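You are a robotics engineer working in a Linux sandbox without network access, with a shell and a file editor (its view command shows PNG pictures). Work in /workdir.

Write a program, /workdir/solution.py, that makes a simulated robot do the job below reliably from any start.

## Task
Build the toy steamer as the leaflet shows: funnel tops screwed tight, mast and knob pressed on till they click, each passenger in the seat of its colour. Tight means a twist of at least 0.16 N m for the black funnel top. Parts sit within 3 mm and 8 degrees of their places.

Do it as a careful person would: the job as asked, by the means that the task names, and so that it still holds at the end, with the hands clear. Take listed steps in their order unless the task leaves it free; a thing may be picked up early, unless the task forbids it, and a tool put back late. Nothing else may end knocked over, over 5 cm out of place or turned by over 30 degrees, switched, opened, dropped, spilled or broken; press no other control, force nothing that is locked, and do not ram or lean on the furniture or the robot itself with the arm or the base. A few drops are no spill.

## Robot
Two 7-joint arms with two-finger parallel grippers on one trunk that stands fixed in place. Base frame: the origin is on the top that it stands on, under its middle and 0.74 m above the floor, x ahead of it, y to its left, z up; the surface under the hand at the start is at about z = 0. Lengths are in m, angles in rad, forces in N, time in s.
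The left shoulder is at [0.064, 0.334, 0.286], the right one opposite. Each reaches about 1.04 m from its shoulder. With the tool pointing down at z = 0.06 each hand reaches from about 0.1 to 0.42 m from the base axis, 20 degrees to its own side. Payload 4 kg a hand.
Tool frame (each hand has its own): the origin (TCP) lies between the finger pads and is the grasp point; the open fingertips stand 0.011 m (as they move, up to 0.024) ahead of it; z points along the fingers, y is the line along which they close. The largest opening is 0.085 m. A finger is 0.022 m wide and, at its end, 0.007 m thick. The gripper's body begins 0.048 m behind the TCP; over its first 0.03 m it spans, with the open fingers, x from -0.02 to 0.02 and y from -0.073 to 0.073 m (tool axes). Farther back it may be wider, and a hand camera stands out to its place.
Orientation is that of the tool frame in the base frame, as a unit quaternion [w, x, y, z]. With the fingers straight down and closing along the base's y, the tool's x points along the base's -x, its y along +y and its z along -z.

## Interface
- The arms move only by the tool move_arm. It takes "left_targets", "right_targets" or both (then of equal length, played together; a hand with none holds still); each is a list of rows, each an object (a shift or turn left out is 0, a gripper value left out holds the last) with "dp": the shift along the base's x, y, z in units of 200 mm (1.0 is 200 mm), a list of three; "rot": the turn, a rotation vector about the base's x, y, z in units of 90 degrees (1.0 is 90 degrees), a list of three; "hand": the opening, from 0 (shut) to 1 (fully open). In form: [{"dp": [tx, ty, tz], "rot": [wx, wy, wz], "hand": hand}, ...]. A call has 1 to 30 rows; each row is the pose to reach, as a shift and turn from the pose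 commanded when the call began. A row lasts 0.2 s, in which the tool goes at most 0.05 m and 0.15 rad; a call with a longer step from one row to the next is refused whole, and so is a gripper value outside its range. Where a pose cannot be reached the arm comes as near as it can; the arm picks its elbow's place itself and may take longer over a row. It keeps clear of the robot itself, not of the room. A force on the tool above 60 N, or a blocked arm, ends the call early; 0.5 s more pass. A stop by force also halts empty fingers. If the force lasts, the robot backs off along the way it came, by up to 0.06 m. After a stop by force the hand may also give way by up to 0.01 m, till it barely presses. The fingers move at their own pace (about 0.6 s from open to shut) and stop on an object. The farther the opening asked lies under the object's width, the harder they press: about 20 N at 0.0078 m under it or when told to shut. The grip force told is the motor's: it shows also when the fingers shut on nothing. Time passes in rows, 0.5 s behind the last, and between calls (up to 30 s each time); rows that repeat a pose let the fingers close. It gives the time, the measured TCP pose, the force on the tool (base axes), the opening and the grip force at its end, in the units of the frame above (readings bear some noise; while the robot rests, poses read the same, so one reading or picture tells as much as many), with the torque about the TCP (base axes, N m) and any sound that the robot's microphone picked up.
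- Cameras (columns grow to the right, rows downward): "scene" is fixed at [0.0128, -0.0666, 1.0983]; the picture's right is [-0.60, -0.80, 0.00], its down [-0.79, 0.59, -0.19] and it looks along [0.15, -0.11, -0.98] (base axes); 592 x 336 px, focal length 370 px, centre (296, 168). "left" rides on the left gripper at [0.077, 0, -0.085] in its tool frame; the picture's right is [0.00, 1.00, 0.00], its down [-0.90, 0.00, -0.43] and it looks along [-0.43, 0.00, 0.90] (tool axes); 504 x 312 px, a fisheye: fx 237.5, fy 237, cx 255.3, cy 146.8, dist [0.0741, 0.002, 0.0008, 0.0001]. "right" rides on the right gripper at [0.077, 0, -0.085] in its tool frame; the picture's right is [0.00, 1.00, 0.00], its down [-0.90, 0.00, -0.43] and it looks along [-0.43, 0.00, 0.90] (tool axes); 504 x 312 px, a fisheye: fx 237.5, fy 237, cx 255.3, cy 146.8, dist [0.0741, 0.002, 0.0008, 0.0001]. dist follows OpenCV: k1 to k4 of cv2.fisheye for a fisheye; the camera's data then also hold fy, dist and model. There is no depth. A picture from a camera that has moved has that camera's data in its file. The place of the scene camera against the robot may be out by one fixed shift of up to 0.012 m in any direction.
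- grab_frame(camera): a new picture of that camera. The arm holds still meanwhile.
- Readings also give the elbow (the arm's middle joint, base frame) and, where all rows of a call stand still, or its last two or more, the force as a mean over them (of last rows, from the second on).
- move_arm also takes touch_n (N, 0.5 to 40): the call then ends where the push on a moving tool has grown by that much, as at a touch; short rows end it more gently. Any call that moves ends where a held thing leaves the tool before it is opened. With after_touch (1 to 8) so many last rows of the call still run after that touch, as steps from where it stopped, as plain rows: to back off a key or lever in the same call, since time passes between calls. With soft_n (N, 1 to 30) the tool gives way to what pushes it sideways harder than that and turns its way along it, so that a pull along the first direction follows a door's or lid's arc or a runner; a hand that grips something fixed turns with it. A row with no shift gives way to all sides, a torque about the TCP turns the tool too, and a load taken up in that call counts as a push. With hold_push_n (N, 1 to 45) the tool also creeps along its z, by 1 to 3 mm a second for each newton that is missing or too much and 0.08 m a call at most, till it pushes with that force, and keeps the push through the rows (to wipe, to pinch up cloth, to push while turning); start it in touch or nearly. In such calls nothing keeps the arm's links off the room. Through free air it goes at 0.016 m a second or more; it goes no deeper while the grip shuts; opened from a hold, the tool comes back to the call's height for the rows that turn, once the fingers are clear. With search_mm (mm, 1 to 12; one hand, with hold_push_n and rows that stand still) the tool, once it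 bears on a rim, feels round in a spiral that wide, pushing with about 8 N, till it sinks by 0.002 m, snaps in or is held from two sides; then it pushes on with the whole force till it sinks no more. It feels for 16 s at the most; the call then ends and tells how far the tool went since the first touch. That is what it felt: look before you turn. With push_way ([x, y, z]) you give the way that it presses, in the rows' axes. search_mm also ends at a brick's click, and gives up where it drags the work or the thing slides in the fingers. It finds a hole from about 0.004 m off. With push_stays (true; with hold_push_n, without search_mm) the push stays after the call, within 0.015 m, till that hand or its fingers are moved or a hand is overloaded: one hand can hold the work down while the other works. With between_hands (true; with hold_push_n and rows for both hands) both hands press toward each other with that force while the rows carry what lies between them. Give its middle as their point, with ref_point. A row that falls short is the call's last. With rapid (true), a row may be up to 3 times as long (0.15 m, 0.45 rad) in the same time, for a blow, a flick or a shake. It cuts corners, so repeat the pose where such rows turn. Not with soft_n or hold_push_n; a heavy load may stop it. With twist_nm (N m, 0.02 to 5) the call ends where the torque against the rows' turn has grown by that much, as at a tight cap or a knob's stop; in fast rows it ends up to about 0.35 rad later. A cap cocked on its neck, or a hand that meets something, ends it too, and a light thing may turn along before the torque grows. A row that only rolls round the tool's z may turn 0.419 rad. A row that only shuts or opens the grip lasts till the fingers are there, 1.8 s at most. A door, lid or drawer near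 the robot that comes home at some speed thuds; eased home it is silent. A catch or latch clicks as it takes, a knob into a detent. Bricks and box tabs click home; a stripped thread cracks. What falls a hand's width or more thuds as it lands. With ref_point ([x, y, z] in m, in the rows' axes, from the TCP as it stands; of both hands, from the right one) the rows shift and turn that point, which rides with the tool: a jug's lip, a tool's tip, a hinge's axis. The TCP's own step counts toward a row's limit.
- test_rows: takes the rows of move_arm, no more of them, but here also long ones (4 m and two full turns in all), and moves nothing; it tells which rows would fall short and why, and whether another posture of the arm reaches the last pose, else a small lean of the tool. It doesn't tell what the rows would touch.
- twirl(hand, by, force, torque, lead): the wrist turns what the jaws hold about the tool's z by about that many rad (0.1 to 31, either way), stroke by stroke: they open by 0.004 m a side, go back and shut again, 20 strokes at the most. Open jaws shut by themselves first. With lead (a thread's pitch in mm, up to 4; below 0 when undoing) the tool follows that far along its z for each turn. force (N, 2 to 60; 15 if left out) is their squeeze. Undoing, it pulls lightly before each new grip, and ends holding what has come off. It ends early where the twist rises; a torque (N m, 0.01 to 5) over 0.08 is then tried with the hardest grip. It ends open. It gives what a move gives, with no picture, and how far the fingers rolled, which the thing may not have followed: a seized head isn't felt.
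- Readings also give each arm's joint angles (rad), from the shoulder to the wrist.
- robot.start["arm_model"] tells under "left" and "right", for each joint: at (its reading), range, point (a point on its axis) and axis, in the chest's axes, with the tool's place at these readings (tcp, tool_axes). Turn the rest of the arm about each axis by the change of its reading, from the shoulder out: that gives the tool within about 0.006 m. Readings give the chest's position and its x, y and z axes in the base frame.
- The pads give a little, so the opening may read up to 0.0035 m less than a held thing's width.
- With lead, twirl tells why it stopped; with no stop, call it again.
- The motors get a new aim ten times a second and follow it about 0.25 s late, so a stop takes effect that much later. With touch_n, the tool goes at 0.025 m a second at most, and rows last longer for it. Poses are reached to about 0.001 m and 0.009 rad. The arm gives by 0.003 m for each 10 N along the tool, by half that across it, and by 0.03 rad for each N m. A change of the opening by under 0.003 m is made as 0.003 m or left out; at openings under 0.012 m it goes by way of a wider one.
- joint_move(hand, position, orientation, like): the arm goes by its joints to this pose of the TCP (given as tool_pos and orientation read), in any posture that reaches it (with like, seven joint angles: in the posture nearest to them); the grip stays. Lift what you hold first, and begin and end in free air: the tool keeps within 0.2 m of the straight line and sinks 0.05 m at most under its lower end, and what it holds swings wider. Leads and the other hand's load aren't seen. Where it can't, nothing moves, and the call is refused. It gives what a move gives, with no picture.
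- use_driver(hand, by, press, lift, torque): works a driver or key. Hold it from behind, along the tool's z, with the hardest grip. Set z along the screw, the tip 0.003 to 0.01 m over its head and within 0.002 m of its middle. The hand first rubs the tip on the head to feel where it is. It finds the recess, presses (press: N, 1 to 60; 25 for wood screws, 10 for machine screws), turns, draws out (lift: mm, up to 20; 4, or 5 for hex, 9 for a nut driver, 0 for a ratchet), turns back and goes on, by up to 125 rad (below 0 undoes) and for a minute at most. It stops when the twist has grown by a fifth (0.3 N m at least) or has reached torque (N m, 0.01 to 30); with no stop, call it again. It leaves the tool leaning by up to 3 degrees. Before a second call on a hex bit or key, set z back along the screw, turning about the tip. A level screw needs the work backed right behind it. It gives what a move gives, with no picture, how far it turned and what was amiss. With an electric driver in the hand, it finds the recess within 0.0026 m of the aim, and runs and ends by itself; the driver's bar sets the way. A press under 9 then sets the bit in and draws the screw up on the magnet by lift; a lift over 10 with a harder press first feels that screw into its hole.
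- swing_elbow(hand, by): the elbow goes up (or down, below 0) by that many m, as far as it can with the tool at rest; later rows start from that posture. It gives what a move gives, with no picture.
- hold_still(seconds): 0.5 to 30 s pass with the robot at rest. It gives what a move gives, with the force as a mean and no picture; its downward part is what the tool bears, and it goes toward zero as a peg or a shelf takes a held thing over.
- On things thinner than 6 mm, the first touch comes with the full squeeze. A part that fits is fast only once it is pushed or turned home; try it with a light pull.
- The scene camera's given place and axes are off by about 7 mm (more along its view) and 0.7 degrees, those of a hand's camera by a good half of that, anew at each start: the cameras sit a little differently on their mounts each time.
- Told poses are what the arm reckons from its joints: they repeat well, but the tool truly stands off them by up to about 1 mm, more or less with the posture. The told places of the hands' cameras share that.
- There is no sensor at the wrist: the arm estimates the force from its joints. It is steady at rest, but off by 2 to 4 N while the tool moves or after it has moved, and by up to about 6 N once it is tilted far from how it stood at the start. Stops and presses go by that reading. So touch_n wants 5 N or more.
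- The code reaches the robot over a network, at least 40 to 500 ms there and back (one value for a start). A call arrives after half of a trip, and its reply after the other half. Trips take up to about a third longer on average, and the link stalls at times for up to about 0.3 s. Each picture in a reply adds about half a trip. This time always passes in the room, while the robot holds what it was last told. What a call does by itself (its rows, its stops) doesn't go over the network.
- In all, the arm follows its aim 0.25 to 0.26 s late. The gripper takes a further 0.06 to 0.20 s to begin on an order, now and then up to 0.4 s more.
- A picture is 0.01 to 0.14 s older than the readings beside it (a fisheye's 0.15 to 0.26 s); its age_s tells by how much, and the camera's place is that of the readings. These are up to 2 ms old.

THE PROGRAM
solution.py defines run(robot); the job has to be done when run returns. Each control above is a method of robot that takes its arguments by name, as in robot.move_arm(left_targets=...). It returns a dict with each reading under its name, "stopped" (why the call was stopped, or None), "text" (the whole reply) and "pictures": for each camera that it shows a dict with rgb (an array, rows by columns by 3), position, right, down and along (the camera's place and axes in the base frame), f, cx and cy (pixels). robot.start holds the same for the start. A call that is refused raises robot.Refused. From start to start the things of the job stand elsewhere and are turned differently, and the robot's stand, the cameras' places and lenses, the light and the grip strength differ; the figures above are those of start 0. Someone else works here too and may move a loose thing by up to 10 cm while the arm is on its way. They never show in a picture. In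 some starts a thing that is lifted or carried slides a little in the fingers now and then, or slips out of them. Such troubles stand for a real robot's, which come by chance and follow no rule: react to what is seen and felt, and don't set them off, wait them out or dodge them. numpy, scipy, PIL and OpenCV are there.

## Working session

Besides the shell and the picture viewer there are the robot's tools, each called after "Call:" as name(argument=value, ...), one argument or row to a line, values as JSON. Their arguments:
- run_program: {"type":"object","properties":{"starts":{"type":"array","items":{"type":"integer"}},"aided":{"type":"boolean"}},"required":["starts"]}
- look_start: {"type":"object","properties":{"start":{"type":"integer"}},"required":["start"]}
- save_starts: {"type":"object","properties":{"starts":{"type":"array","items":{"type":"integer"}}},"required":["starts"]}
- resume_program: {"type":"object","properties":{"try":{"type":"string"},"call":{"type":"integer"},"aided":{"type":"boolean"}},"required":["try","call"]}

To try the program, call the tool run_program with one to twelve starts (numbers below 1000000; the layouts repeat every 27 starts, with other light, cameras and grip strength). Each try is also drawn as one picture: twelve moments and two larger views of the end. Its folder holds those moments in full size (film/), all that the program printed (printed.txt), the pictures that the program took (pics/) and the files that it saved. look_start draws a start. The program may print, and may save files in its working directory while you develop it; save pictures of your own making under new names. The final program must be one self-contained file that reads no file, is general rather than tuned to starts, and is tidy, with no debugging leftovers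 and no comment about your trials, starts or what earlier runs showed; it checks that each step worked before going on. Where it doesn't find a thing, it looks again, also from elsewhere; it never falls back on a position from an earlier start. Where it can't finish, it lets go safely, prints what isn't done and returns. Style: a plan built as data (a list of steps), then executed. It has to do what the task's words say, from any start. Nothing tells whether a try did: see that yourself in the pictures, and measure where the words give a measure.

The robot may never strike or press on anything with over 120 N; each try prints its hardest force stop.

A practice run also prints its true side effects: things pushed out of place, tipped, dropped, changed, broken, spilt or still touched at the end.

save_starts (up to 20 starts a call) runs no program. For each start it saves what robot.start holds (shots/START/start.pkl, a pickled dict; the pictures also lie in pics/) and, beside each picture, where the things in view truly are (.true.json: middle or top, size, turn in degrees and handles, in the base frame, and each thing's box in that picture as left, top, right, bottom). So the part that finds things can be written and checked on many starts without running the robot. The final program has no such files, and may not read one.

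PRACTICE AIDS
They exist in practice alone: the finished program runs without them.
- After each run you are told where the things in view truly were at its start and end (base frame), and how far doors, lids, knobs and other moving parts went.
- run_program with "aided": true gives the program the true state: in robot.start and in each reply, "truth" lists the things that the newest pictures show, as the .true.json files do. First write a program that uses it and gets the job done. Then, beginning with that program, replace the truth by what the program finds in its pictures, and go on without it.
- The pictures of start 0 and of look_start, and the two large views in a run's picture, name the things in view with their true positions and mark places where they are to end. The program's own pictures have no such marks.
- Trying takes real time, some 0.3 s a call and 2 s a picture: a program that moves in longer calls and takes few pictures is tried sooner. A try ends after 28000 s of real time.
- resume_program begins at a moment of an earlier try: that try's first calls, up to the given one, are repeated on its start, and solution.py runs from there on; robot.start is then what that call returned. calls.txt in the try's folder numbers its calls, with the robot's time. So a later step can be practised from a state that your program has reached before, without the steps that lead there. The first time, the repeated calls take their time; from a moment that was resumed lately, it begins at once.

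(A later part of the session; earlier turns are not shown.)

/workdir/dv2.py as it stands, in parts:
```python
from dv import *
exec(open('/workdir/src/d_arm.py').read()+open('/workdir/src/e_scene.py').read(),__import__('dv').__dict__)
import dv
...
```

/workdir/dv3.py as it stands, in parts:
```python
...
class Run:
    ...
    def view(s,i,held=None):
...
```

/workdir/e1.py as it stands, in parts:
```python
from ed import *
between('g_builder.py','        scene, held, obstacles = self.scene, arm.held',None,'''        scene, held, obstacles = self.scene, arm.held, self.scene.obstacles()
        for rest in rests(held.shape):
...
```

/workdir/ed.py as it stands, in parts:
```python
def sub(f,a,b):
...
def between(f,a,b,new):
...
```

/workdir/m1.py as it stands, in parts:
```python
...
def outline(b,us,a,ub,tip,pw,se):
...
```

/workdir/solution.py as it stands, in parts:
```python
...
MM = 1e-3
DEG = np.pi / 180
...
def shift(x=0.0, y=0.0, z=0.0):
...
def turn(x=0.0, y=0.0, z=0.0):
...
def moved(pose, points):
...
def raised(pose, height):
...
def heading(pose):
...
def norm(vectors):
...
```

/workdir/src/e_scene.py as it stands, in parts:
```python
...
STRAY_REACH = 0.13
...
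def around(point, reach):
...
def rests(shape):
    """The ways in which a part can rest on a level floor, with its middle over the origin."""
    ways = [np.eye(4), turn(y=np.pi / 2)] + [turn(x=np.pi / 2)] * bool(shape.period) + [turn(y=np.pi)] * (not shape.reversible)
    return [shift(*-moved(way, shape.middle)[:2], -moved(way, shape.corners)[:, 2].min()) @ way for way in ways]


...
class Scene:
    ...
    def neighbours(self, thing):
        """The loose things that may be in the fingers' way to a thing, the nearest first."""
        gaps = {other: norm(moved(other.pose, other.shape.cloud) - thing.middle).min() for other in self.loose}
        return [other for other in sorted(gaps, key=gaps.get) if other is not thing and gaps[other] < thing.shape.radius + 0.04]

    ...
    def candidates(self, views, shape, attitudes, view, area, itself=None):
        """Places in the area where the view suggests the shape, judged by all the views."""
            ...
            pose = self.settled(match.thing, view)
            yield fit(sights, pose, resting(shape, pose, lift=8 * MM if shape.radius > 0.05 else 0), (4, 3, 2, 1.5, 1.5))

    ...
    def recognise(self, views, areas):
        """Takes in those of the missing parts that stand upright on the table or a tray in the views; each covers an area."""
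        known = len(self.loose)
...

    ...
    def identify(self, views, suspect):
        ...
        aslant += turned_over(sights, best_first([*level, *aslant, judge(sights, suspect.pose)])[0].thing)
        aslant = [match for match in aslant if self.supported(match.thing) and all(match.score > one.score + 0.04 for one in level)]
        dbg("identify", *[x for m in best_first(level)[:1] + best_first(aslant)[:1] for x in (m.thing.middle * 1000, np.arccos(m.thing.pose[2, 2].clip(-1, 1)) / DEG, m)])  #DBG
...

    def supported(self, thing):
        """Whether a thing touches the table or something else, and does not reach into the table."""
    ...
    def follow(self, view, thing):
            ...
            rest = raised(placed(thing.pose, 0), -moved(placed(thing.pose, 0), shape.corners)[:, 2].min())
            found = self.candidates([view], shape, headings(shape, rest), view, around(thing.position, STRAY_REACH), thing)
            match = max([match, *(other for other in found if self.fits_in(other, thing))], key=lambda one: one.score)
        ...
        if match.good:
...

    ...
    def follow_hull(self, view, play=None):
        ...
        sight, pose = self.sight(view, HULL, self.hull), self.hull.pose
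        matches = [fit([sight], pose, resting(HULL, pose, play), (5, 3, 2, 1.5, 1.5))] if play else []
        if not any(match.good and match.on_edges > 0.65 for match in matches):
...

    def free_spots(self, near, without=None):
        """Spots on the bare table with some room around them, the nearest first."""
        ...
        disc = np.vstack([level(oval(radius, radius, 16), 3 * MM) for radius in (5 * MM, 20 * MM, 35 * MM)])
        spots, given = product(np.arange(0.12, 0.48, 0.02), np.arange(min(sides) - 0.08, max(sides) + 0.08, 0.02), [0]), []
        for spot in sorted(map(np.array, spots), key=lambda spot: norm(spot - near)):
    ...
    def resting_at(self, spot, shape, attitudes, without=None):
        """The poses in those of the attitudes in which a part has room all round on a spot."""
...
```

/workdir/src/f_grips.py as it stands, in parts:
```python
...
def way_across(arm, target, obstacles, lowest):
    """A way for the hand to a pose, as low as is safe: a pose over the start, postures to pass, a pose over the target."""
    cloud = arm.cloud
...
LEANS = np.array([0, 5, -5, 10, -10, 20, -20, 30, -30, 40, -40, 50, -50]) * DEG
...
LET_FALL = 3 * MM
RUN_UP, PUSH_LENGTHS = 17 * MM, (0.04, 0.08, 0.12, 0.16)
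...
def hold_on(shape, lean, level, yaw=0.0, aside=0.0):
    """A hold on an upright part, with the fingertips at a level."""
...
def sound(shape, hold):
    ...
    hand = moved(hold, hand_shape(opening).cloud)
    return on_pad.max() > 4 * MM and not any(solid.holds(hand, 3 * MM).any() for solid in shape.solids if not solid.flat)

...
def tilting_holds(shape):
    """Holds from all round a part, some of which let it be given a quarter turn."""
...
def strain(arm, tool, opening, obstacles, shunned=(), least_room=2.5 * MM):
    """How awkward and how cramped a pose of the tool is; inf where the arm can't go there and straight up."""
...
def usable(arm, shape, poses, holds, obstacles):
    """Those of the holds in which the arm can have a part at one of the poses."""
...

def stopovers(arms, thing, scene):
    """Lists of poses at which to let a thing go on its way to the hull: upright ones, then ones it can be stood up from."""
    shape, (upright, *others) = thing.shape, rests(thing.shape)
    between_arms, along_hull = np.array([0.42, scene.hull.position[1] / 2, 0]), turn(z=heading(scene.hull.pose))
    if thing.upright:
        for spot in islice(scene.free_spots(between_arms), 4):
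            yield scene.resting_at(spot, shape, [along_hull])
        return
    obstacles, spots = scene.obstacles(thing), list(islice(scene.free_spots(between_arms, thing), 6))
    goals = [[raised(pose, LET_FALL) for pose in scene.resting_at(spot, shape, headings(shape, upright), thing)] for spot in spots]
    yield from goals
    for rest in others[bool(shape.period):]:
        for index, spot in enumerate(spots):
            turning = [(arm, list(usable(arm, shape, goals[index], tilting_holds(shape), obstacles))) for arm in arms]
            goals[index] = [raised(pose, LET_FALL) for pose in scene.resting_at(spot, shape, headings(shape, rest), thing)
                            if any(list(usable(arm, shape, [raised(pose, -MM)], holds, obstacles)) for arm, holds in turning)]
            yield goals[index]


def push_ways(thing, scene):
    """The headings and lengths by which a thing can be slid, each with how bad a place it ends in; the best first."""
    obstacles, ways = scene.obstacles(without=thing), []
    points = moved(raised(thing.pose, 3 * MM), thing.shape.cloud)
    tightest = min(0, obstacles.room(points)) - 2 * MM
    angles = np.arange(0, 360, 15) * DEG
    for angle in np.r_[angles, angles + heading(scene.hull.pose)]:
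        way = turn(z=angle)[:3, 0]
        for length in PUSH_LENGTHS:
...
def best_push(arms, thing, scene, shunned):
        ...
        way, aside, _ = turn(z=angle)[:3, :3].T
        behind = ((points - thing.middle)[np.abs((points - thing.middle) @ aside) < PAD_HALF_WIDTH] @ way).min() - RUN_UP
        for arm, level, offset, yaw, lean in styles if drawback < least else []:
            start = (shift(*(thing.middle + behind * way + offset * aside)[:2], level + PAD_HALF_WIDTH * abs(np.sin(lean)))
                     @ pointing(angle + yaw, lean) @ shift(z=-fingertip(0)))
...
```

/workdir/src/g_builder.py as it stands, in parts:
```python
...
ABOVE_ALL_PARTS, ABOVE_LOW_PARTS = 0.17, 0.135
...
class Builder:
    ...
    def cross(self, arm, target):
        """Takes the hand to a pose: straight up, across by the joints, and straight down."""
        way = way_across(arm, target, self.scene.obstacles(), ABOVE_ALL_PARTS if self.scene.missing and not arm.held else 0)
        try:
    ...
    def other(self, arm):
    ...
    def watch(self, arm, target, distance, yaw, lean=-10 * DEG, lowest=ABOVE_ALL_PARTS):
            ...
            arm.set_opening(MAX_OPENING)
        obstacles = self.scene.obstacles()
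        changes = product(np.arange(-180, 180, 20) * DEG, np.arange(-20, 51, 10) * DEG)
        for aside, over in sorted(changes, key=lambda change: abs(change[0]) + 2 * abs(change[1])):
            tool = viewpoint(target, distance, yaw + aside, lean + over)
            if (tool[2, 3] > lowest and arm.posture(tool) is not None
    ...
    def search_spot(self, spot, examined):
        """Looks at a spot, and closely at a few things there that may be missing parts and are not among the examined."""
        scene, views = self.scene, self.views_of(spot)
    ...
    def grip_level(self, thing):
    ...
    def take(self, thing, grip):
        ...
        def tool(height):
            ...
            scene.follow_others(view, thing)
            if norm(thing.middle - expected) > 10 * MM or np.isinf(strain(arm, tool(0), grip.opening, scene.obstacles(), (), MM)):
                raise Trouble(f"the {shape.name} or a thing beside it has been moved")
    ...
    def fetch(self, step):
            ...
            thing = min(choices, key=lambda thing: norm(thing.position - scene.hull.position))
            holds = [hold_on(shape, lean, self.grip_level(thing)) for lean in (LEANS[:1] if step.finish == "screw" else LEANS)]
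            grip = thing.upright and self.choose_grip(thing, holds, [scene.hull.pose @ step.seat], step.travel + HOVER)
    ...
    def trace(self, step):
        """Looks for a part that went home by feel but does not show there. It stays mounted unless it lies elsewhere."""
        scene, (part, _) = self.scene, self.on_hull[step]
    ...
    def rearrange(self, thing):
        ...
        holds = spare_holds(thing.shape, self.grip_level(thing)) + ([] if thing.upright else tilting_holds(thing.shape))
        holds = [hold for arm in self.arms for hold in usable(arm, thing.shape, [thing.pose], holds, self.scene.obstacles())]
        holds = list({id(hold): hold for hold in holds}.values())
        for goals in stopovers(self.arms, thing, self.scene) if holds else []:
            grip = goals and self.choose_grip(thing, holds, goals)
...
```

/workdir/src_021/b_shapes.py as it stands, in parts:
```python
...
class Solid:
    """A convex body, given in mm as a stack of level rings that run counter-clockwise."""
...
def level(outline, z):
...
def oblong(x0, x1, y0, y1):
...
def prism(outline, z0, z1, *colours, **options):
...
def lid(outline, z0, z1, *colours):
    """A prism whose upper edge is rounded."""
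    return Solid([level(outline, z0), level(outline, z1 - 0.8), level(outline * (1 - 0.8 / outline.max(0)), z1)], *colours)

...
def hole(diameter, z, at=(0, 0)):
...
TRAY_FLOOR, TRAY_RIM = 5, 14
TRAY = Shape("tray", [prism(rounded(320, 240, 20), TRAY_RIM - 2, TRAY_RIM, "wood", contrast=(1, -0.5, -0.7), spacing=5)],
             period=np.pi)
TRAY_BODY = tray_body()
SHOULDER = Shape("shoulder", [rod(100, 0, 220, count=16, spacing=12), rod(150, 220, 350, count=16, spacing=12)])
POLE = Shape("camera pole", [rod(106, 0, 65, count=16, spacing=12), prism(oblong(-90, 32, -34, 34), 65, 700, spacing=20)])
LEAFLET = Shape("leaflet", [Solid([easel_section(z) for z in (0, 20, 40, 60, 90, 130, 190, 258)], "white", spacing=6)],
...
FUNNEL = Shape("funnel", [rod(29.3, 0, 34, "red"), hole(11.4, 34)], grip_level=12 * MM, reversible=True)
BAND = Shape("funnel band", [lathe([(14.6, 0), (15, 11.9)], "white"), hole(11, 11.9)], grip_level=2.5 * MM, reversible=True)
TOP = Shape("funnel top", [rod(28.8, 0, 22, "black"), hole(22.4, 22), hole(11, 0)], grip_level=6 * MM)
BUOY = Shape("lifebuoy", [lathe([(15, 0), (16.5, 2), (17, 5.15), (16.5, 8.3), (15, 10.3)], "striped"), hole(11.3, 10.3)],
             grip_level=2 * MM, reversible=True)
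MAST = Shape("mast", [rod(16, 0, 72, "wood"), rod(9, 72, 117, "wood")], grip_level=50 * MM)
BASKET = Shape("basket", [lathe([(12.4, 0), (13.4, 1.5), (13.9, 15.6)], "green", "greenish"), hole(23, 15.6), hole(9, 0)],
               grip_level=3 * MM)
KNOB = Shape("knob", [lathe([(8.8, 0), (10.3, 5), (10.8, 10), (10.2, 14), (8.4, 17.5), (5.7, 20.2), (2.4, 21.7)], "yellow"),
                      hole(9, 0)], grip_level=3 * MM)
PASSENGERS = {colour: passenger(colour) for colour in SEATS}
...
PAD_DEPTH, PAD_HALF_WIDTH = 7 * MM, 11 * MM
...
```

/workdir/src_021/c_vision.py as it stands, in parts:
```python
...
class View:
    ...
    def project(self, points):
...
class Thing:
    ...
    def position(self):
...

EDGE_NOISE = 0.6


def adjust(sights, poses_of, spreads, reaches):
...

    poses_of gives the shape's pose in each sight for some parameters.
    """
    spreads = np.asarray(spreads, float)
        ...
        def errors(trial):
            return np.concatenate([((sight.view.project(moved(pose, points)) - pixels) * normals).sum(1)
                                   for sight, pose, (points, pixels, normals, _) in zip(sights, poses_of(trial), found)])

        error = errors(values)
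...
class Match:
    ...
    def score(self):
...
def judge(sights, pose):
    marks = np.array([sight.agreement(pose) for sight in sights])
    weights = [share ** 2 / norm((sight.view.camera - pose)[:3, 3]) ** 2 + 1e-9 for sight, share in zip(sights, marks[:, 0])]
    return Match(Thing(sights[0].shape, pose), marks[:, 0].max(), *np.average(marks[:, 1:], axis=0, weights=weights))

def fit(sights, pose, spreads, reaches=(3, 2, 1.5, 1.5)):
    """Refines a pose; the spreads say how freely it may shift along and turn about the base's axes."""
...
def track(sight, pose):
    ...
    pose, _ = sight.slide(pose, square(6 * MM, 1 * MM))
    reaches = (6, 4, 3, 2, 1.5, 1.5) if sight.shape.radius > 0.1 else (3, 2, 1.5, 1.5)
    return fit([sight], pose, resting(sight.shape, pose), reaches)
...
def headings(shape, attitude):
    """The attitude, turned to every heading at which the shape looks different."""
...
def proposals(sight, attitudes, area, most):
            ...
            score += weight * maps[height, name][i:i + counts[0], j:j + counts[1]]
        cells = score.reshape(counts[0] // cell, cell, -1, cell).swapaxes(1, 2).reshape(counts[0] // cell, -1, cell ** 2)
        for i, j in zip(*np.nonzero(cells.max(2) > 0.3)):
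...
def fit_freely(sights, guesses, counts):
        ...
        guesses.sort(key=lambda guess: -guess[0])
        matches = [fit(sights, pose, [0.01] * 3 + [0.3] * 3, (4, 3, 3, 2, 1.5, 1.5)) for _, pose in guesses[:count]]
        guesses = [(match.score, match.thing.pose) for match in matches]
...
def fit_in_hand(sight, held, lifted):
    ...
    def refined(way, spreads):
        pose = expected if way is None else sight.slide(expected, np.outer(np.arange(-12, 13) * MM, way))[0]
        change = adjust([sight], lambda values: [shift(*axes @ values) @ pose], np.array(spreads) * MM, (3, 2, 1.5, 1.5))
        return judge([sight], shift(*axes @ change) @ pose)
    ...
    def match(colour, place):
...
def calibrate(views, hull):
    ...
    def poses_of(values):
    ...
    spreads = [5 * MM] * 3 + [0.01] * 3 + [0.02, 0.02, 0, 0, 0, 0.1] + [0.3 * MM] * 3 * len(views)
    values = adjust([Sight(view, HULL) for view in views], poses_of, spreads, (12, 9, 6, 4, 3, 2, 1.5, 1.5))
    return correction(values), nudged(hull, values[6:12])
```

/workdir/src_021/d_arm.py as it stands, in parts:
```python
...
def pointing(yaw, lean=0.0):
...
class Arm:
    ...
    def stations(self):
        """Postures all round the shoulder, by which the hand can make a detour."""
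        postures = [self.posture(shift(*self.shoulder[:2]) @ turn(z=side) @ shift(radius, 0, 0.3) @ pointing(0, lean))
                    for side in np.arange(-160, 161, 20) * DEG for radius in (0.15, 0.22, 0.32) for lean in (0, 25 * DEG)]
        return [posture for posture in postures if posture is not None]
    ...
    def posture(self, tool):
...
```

```bash
cd /workdir; cat > /tmp/e.py <<'EOF'
from ed import *
B,C,D,E,F,G='b_shapes.py','c_vision.py','d_arm.py','e_scene.py','f_grips.py','g_builder.py'
sub(B,'    return Solid([level(outline, z0), level(outline, z1 - 0.8), level(outline * (1 - 0.8 / outline.max(0)), z1)], *colours)',
 '    inset = outline * (1 - 0.8 / outline.max(0))\n    return Solid([level(outline, z0), level(outline, z1 - 0.8), level(inset, z1)], *colours)')
sub(B,'"wood", contrast=(1, -0.5, -0.7), spacing=5)],\n             period=np.pi)','"wood",\n                            contrast=(1, -0.5, -0.7), spacing=5)], period=np.pi)')
sub(B,'count=16, spacing=12), prism(oblong(-90','count=16, spacing=12),\n                             prism(oblong(-90')
sub(B,'hole(11, 11.9)], grip_level','hole(11, 11.9)],\n             grip_level')
sub(B,'"striped"), hole(11.3, 10.3)],\n             grip_level','"striped"),\n                          hole(11.3, 10.3)], grip_level')
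sub(B,'"greenish"), hole(23, 15.6), hole(9, 0)],\n               grip_level','"greenish"),\n                          hole(23, 15.6), hole(9, 0)], grip_level')
sub(B,'(2.4, 21.7)], "yellow"),\n                      hole(9, 0)]','(2.4, 21.7)],\n                            "yellow"), hole(9, 0)]')
sub(C,'''            return np.concatenate([((sight.view.project(moved(pose, points)) - pixels) * normals).sum(1)
                                   for sight, pose, (points, pixels, normals, _) in zip(sights, poses_of(trial), found)])''',
'''            return np.concatenate([
                ((sight.view.project(moved(pose, points)) - pixels) * normals).sum(1)
                for sight, pose, (points, pixels, normals, _) in zip(sights, poses_of(trial), found)])''')
sub(C,'    weights = [share ** 2 / norm((sight.view.camera - pose)[:3, 3]) ** 2 + 1e-9 for sight, share in zip(sights, marks[:, 0])]',
'    weights = (marks[:, 0] / [norm((sight.view.camera - pose)[:3, 3]) for sight in sights]) ** 2 + 1e-9')
sub(C,'        cells = score.reshape(counts[0] // cell, cell, -1, cell).swapaxes(1, 2).reshape(counts[0] // cell, -1, cell ** 2)',
'        rows = counts[0] // cell\n        cells = score.reshape(rows, cell, -1, cell).swapaxes(1, 2).reshape(rows, -1, cell ** 2)')
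sub(C,'@ pose], np.array(spreads) * MM, (3, 2, 1.5, 1.5))','@ pose], np.array(spreads) * MM, REACHES)')
sub(C,'def fit(sights, pose, spreads, reaches=(3, 2, 1.5, 1.5)):','def fit(sights, pose, spreads, reaches=REACHES):')
sub(C,'    reaches = (6, 4, 3, 2, 1.5, 1.5) if sight.shape.radius > 0.1 else (3, 2, 1.5, 1.5)','    reaches = (6, 4, *REACHES) if sight.shape.radius > 0.1 else REACHES')
sub(C,'(4, 3, 3, 2, 1.5, 1.5)','(4, 3, *REACHES)')
sub(C,'(12, 9, 6, 4, 3, 2, 1.5, 1.5)','(12, 9, 6, 4, *REACHES)')
sub(C,'EDGE_NOISE = 0.6\n','EDGE_NOISE = 0.6\nREACHES = (3, 2, 1.5, 1.5)\n')
sub(C,"    poses_of gives the shape's pose in each sight for some parameters.\n","    poses_of gives the shape's pose in each sight for some parameters. Each round looks for edges within its reach (px).\n")
sub(E,'(4, 3, 2, 1.5, 1.5)','(4, *REACHES)')
sub(E,'(5, 3, 2, 1.5, 1.5)','(5, *REACHES)')
sub(D,'''        postures = [self.posture(shift(*self.shoulder[:2]) @ turn(z=side) @ shift(radius, 0, 0.3) @ pointing(0, lean))
                    for side in np.arange(-160, 161, 20) * DEG for radius in (0.15, 0.22, 0.32) for lean in (0, 25 * DEG)]''',
'''        places = product(np.arange(-160, 161, 20) * DEG, (0.15, 0.22, 0.32), (0, 25 * DEG))
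        postures = [self.posture(shift(*self.shoulder[:2]) @ turn(z=side) @ shift(radius, 0, 0.3) @ pointing(0, lean))
                    for side, radius, lean in places]''')
sub(E,'    ways = [np.eye(4), turn(y=np.pi / 2)] + [turn(x=np.pi / 2)] * bool(shape.period) + [turn(y=np.pi)] * (not shape.reversible)',
'    ways = [np.eye(4), turn(y=np.pi / 2)]\n    ways += [turn(x=np.pi / 2)] * bool(shape.period) + [turn(y=np.pi)] * (not shape.reversible)')
sub(E,'''        gaps = {other: norm(moved(other.pose, other.shape.cloud) - thing.middle).min() for other in self.loose}
        return [other for other in sorted(gaps, key=gaps.get) if other is not thing and gaps[other] < thing.shape.radius + 0.04]''',
'''        others = [other for other in self.loose if other is not thing]
        gaps = {other: norm(moved(other.pose, other.shape.cloud) - thing.middle).min() for other in others}
        return [other for other in sorted(gaps, key=gaps.get) if gaps[other] < thing.shape.radius + 0.04]''')
sub(E,'Takes in those of the missing parts that stand upright on the table or a tray in the views; each covers an area.','Takes in the missing parts that stand upright on the table or a tray; each view covers one of the areas.')
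sub(E,'''        aslant = [match for match in aslant if self.supported(match.thing) and all(match.score > one.score + 0.04 for one in level)]''',
'''        to_beat = max((match.score + 0.04 for match in level), default=0)
        aslant = [match for match in aslant if match.score > to_beat and self.supported(match.thing)]''')
sub(E,'''            found = self.candidates([view], shape, headings(shape, rest), view, around(thing.position, STRAY_REACH), thing)''',
'''            area = around(thing.position, STRAY_REACH)
            found = self.candidates([view], shape, headings(shape, rest), view, area, thing)''')
sub(E,'''        spots, given = product(np.arange(0.12, 0.48, 0.02), np.arange(min(sides) - 0.08, max(sides) + 0.08, 0.02), [0]), []''',
'''        spots = product(np.arange(0.12, 0.48, 0.02), np.arange(min(sides) - 0.08, max(sides) + 0.08, 0.02), [0])
        given = []''')
sub(F,'A way for the hand to a pose, as low as is safe: a pose over the start, postures to pass, a pose over the target.','The lowest safe way for the hand: a pose over the start, postures to pass, and a pose over the target.')
sub(F,'''    return on_pad.max() > 4 * MM and not any(solid.holds(hand, 3 * MM).any() for solid in shape.solids if not solid.flat)''',
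'''    bodies = [solid for solid in shape.solids if not solid.flat]
    return on_pad.max() > 4 * MM and not any(solid.holds(hand, 3 * MM).any() for solid in bodies)''')
between(F,'def stopovers(','def push_ways(','''def stopovers(arms, thing, scene):
    """Lists of poses at which to let a thing go on its way: upright ones, then ones that it can be stood up from."""
    shape, (upright, *others) = thing.shape, rests(thing.shape)
    between_arms, along_hull = np.array([0.42, scene.hull.position[1] / 2, 0]), turn(z=heading(scene.hull.pose))
    if thing.upright:
        for spot in islice(scene.free_spots(between_arms), 4):
            yield scene.resting_at(spot, shape, [along_hull])
        return
    obstacles, spots = scene.obstacles(thing), list(islice(scene.free_spots(between_arms, thing), 6))

    def poses_at(spot, rest):
        return scene.resting_at(spot, shape, headings(shape, rest), thing)

    def holds_for(arm, poses, holds):
        return list(usable(arm, shape, poses, holds, obstacles))

    goals = [[raised(pose, LET_FALL) for pose in poses_at(spot, upright)] for spot in spots]
    yield from goals
    for rest in others[bool(shape.period):]:
        for index, spot in enumerate(spots):
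            turning = {arm: holds_for(arm, goals[index], tilting_holds(shape)) for arm in arms}
            goals[index] = [raised(pose, LET_FALL) for pose in poses_at(spot, rest)
                            if any(holds_for(arm, [raised(pose, -MM)], turning[arm]) for arm in arms)]
            yield goals[index]


''')
sub(F,'''        behind = ((points - thing.middle)[np.abs((points - thing.middle) @ aside) < PAD_HALF_WIDTH] @ way).min() - RUN_UP''',
'''        in_line = points[np.abs((points - thing.middle) @ aside) < PAD_HALF_WIDTH]
        behind = thing.middle + (((in_line - thing.middle) @ way).min() - RUN_UP) * way''')
sub(F,'(thing.middle + behind * way + offset * aside)[:2]','(behind + offset * aside)[:2]')
sub(G,'''        way = way_across(arm, target, self.scene.obstacles(), ABOVE_ALL_PARTS if self.scene.missing and not arm.held else 0)''',
'''        lowest = ABOVE_ALL_PARTS if self.scene.missing and not arm.held else 0
        way = way_across(arm, target, self.scene.obstacles(), lowest)''')
sub(G,'Looks at a spot, and closely at a few things there that may be missing parts and are not among the examined.','Looks at a spot, and closely at a few things there that may be missing parts and are not yet examined.')
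sub(G,'''            if norm(thing.middle - expected) > 10 * MM or np.isinf(strain(arm, tool(0), grip.opening, scene.obstacles(), (), MM)):''',
'''            cramped = np.isinf(strain(arm, tool(0), grip.opening, scene.obstacles(), (), MM))
            if cramped or norm(thing.middle - expected) > 10 * MM:''')
sub(G,'''            holds = [hold_on(shape, lean, self.grip_level(thing)) for lean in (LEANS[:1] if step.finish == "screw" else LEANS)]''',
'''            leans = LEANS[:1] if step.finish == "screw" else LEANS
            holds = [hold_on(shape, lean, self.grip_level(thing)) for lean in leans]''')
sub(G,'Looks for a part that went home by feel but does not show there. It stays mounted unless it lies elsewhere.','Looks for a part that went home by feel but does not show there; it counts as mounted unless it turns up.')
sub(G,'''        holds = [hold for arm in self.arms for hold in usable(arm, thing.shape, [thing.pose], holds, self.scene.obstacles())]
        holds = list({id(hold): hold for hold in holds}.values())
''','''        obstacles = self.scene.obstacles()
        holds = [hold for hold in holds
                 if any(list(usable(arm, thing.shape, [thing.pose], [hold], obstacles)) for arm in self.arms)]
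''')
EOF
python /tmp/e.py; ./build.sh final; awk 'length>120{print FILENAME":"FNR": "$0}' src/*.py | grep -v '#DBG'; python undef.py; (python t33.py 0 1 > o1.txt 2>&1 &); python t33.py 4 6; python t32.py 018_start2 | cut -c1-200; cat o1.txt; grep -n 'dbg\|DBG' solution.py; grep -n -B1 -A3 'if grip:' solution.py | head -20
```

```text
2046 solution.py
undefined set()
unused {'run'}
attrs? set()
ok funnel (378.6, -116.1, 14.65) room -1.3 ['push', [410.0, -0.0], 'l0', 'l'] 21
ok knob (371.4, -84.9, 10.8) room -3.0 ['push', [382.0, 35.0], 'l0', 'l'] 24
start2 616 basket None None 3s [['identify', array([ 372.  , -351.48,    7.8 ]), np.float64(0.0), '[1.00 e0.88 c1.00]'], ['seen', 'basket', array([ 372.  , -351.48,    7.8 ]), np.float64(0.0), '[1.00 
start2 843 green passenger [ 264. -256.   65.] 0 6s [['identify', array([ 264.57, -256.24,   52.64]), np.float64(177.7577495637746), '[0.56 e0.96 c0.80]'], ['seen', 'green passenger', array([ 264.57, 
ok yellow passenger (250.5, -286.2, 9) room -8.7 ['l90', 'l0', 'l'] 12
ok upper deck (401.4, -22, 4) room -2.6 ['push', [429.0, -51.0], 'l'] 2
1683-            grip = best_grip(arm, thing, holds, goals, hover, self.scene, self.shunned)
1684:            if grip:
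1685-                return grip
1686-        return None
1687-
--
1828-            grip = thing.upright and self.choose_grip(thing, holds, [scene.hull.pose @ step.seat], step.travel + HOVER)
1829:            if grip:
1830-                self.take(thing, grip)
1831-                return grip
1832-            if thing.on_edge:
--
1909-            grip = goals and self.choose_grip(thing, holds, goals)
1910:            if grip:
1911-                self.take(thing, grip)
1912-                self.set_down(grip.arm, grip.goal)
1913-                return True
```

```bash
cd /workdir && wc -l solution.py && cat build.sh && python -c "import ast;ast.parse(open('solution.py').read())" && grep -n "dbg\|truth" solution.py | head
```

```text
2046 solution.py
#!/bin/bash
# build.sh dev|final|drop P ONLY
cd /workdir
if [ "$1" = final ]; then cat src/*.py | grep -v '#DBG' > solution.py
elif [ "$1" = drop ]; then cat src/*.py devtail.py > solution.py; sed "s/@P@/$2/; s/@ONLY@/$3/" devdrop.py >> solution.py
else cat src/*.py devtail.py > solution.py; fi
python -c "import ast;ast.parse(open('solution.py').read())" && wc -l solution.py
```

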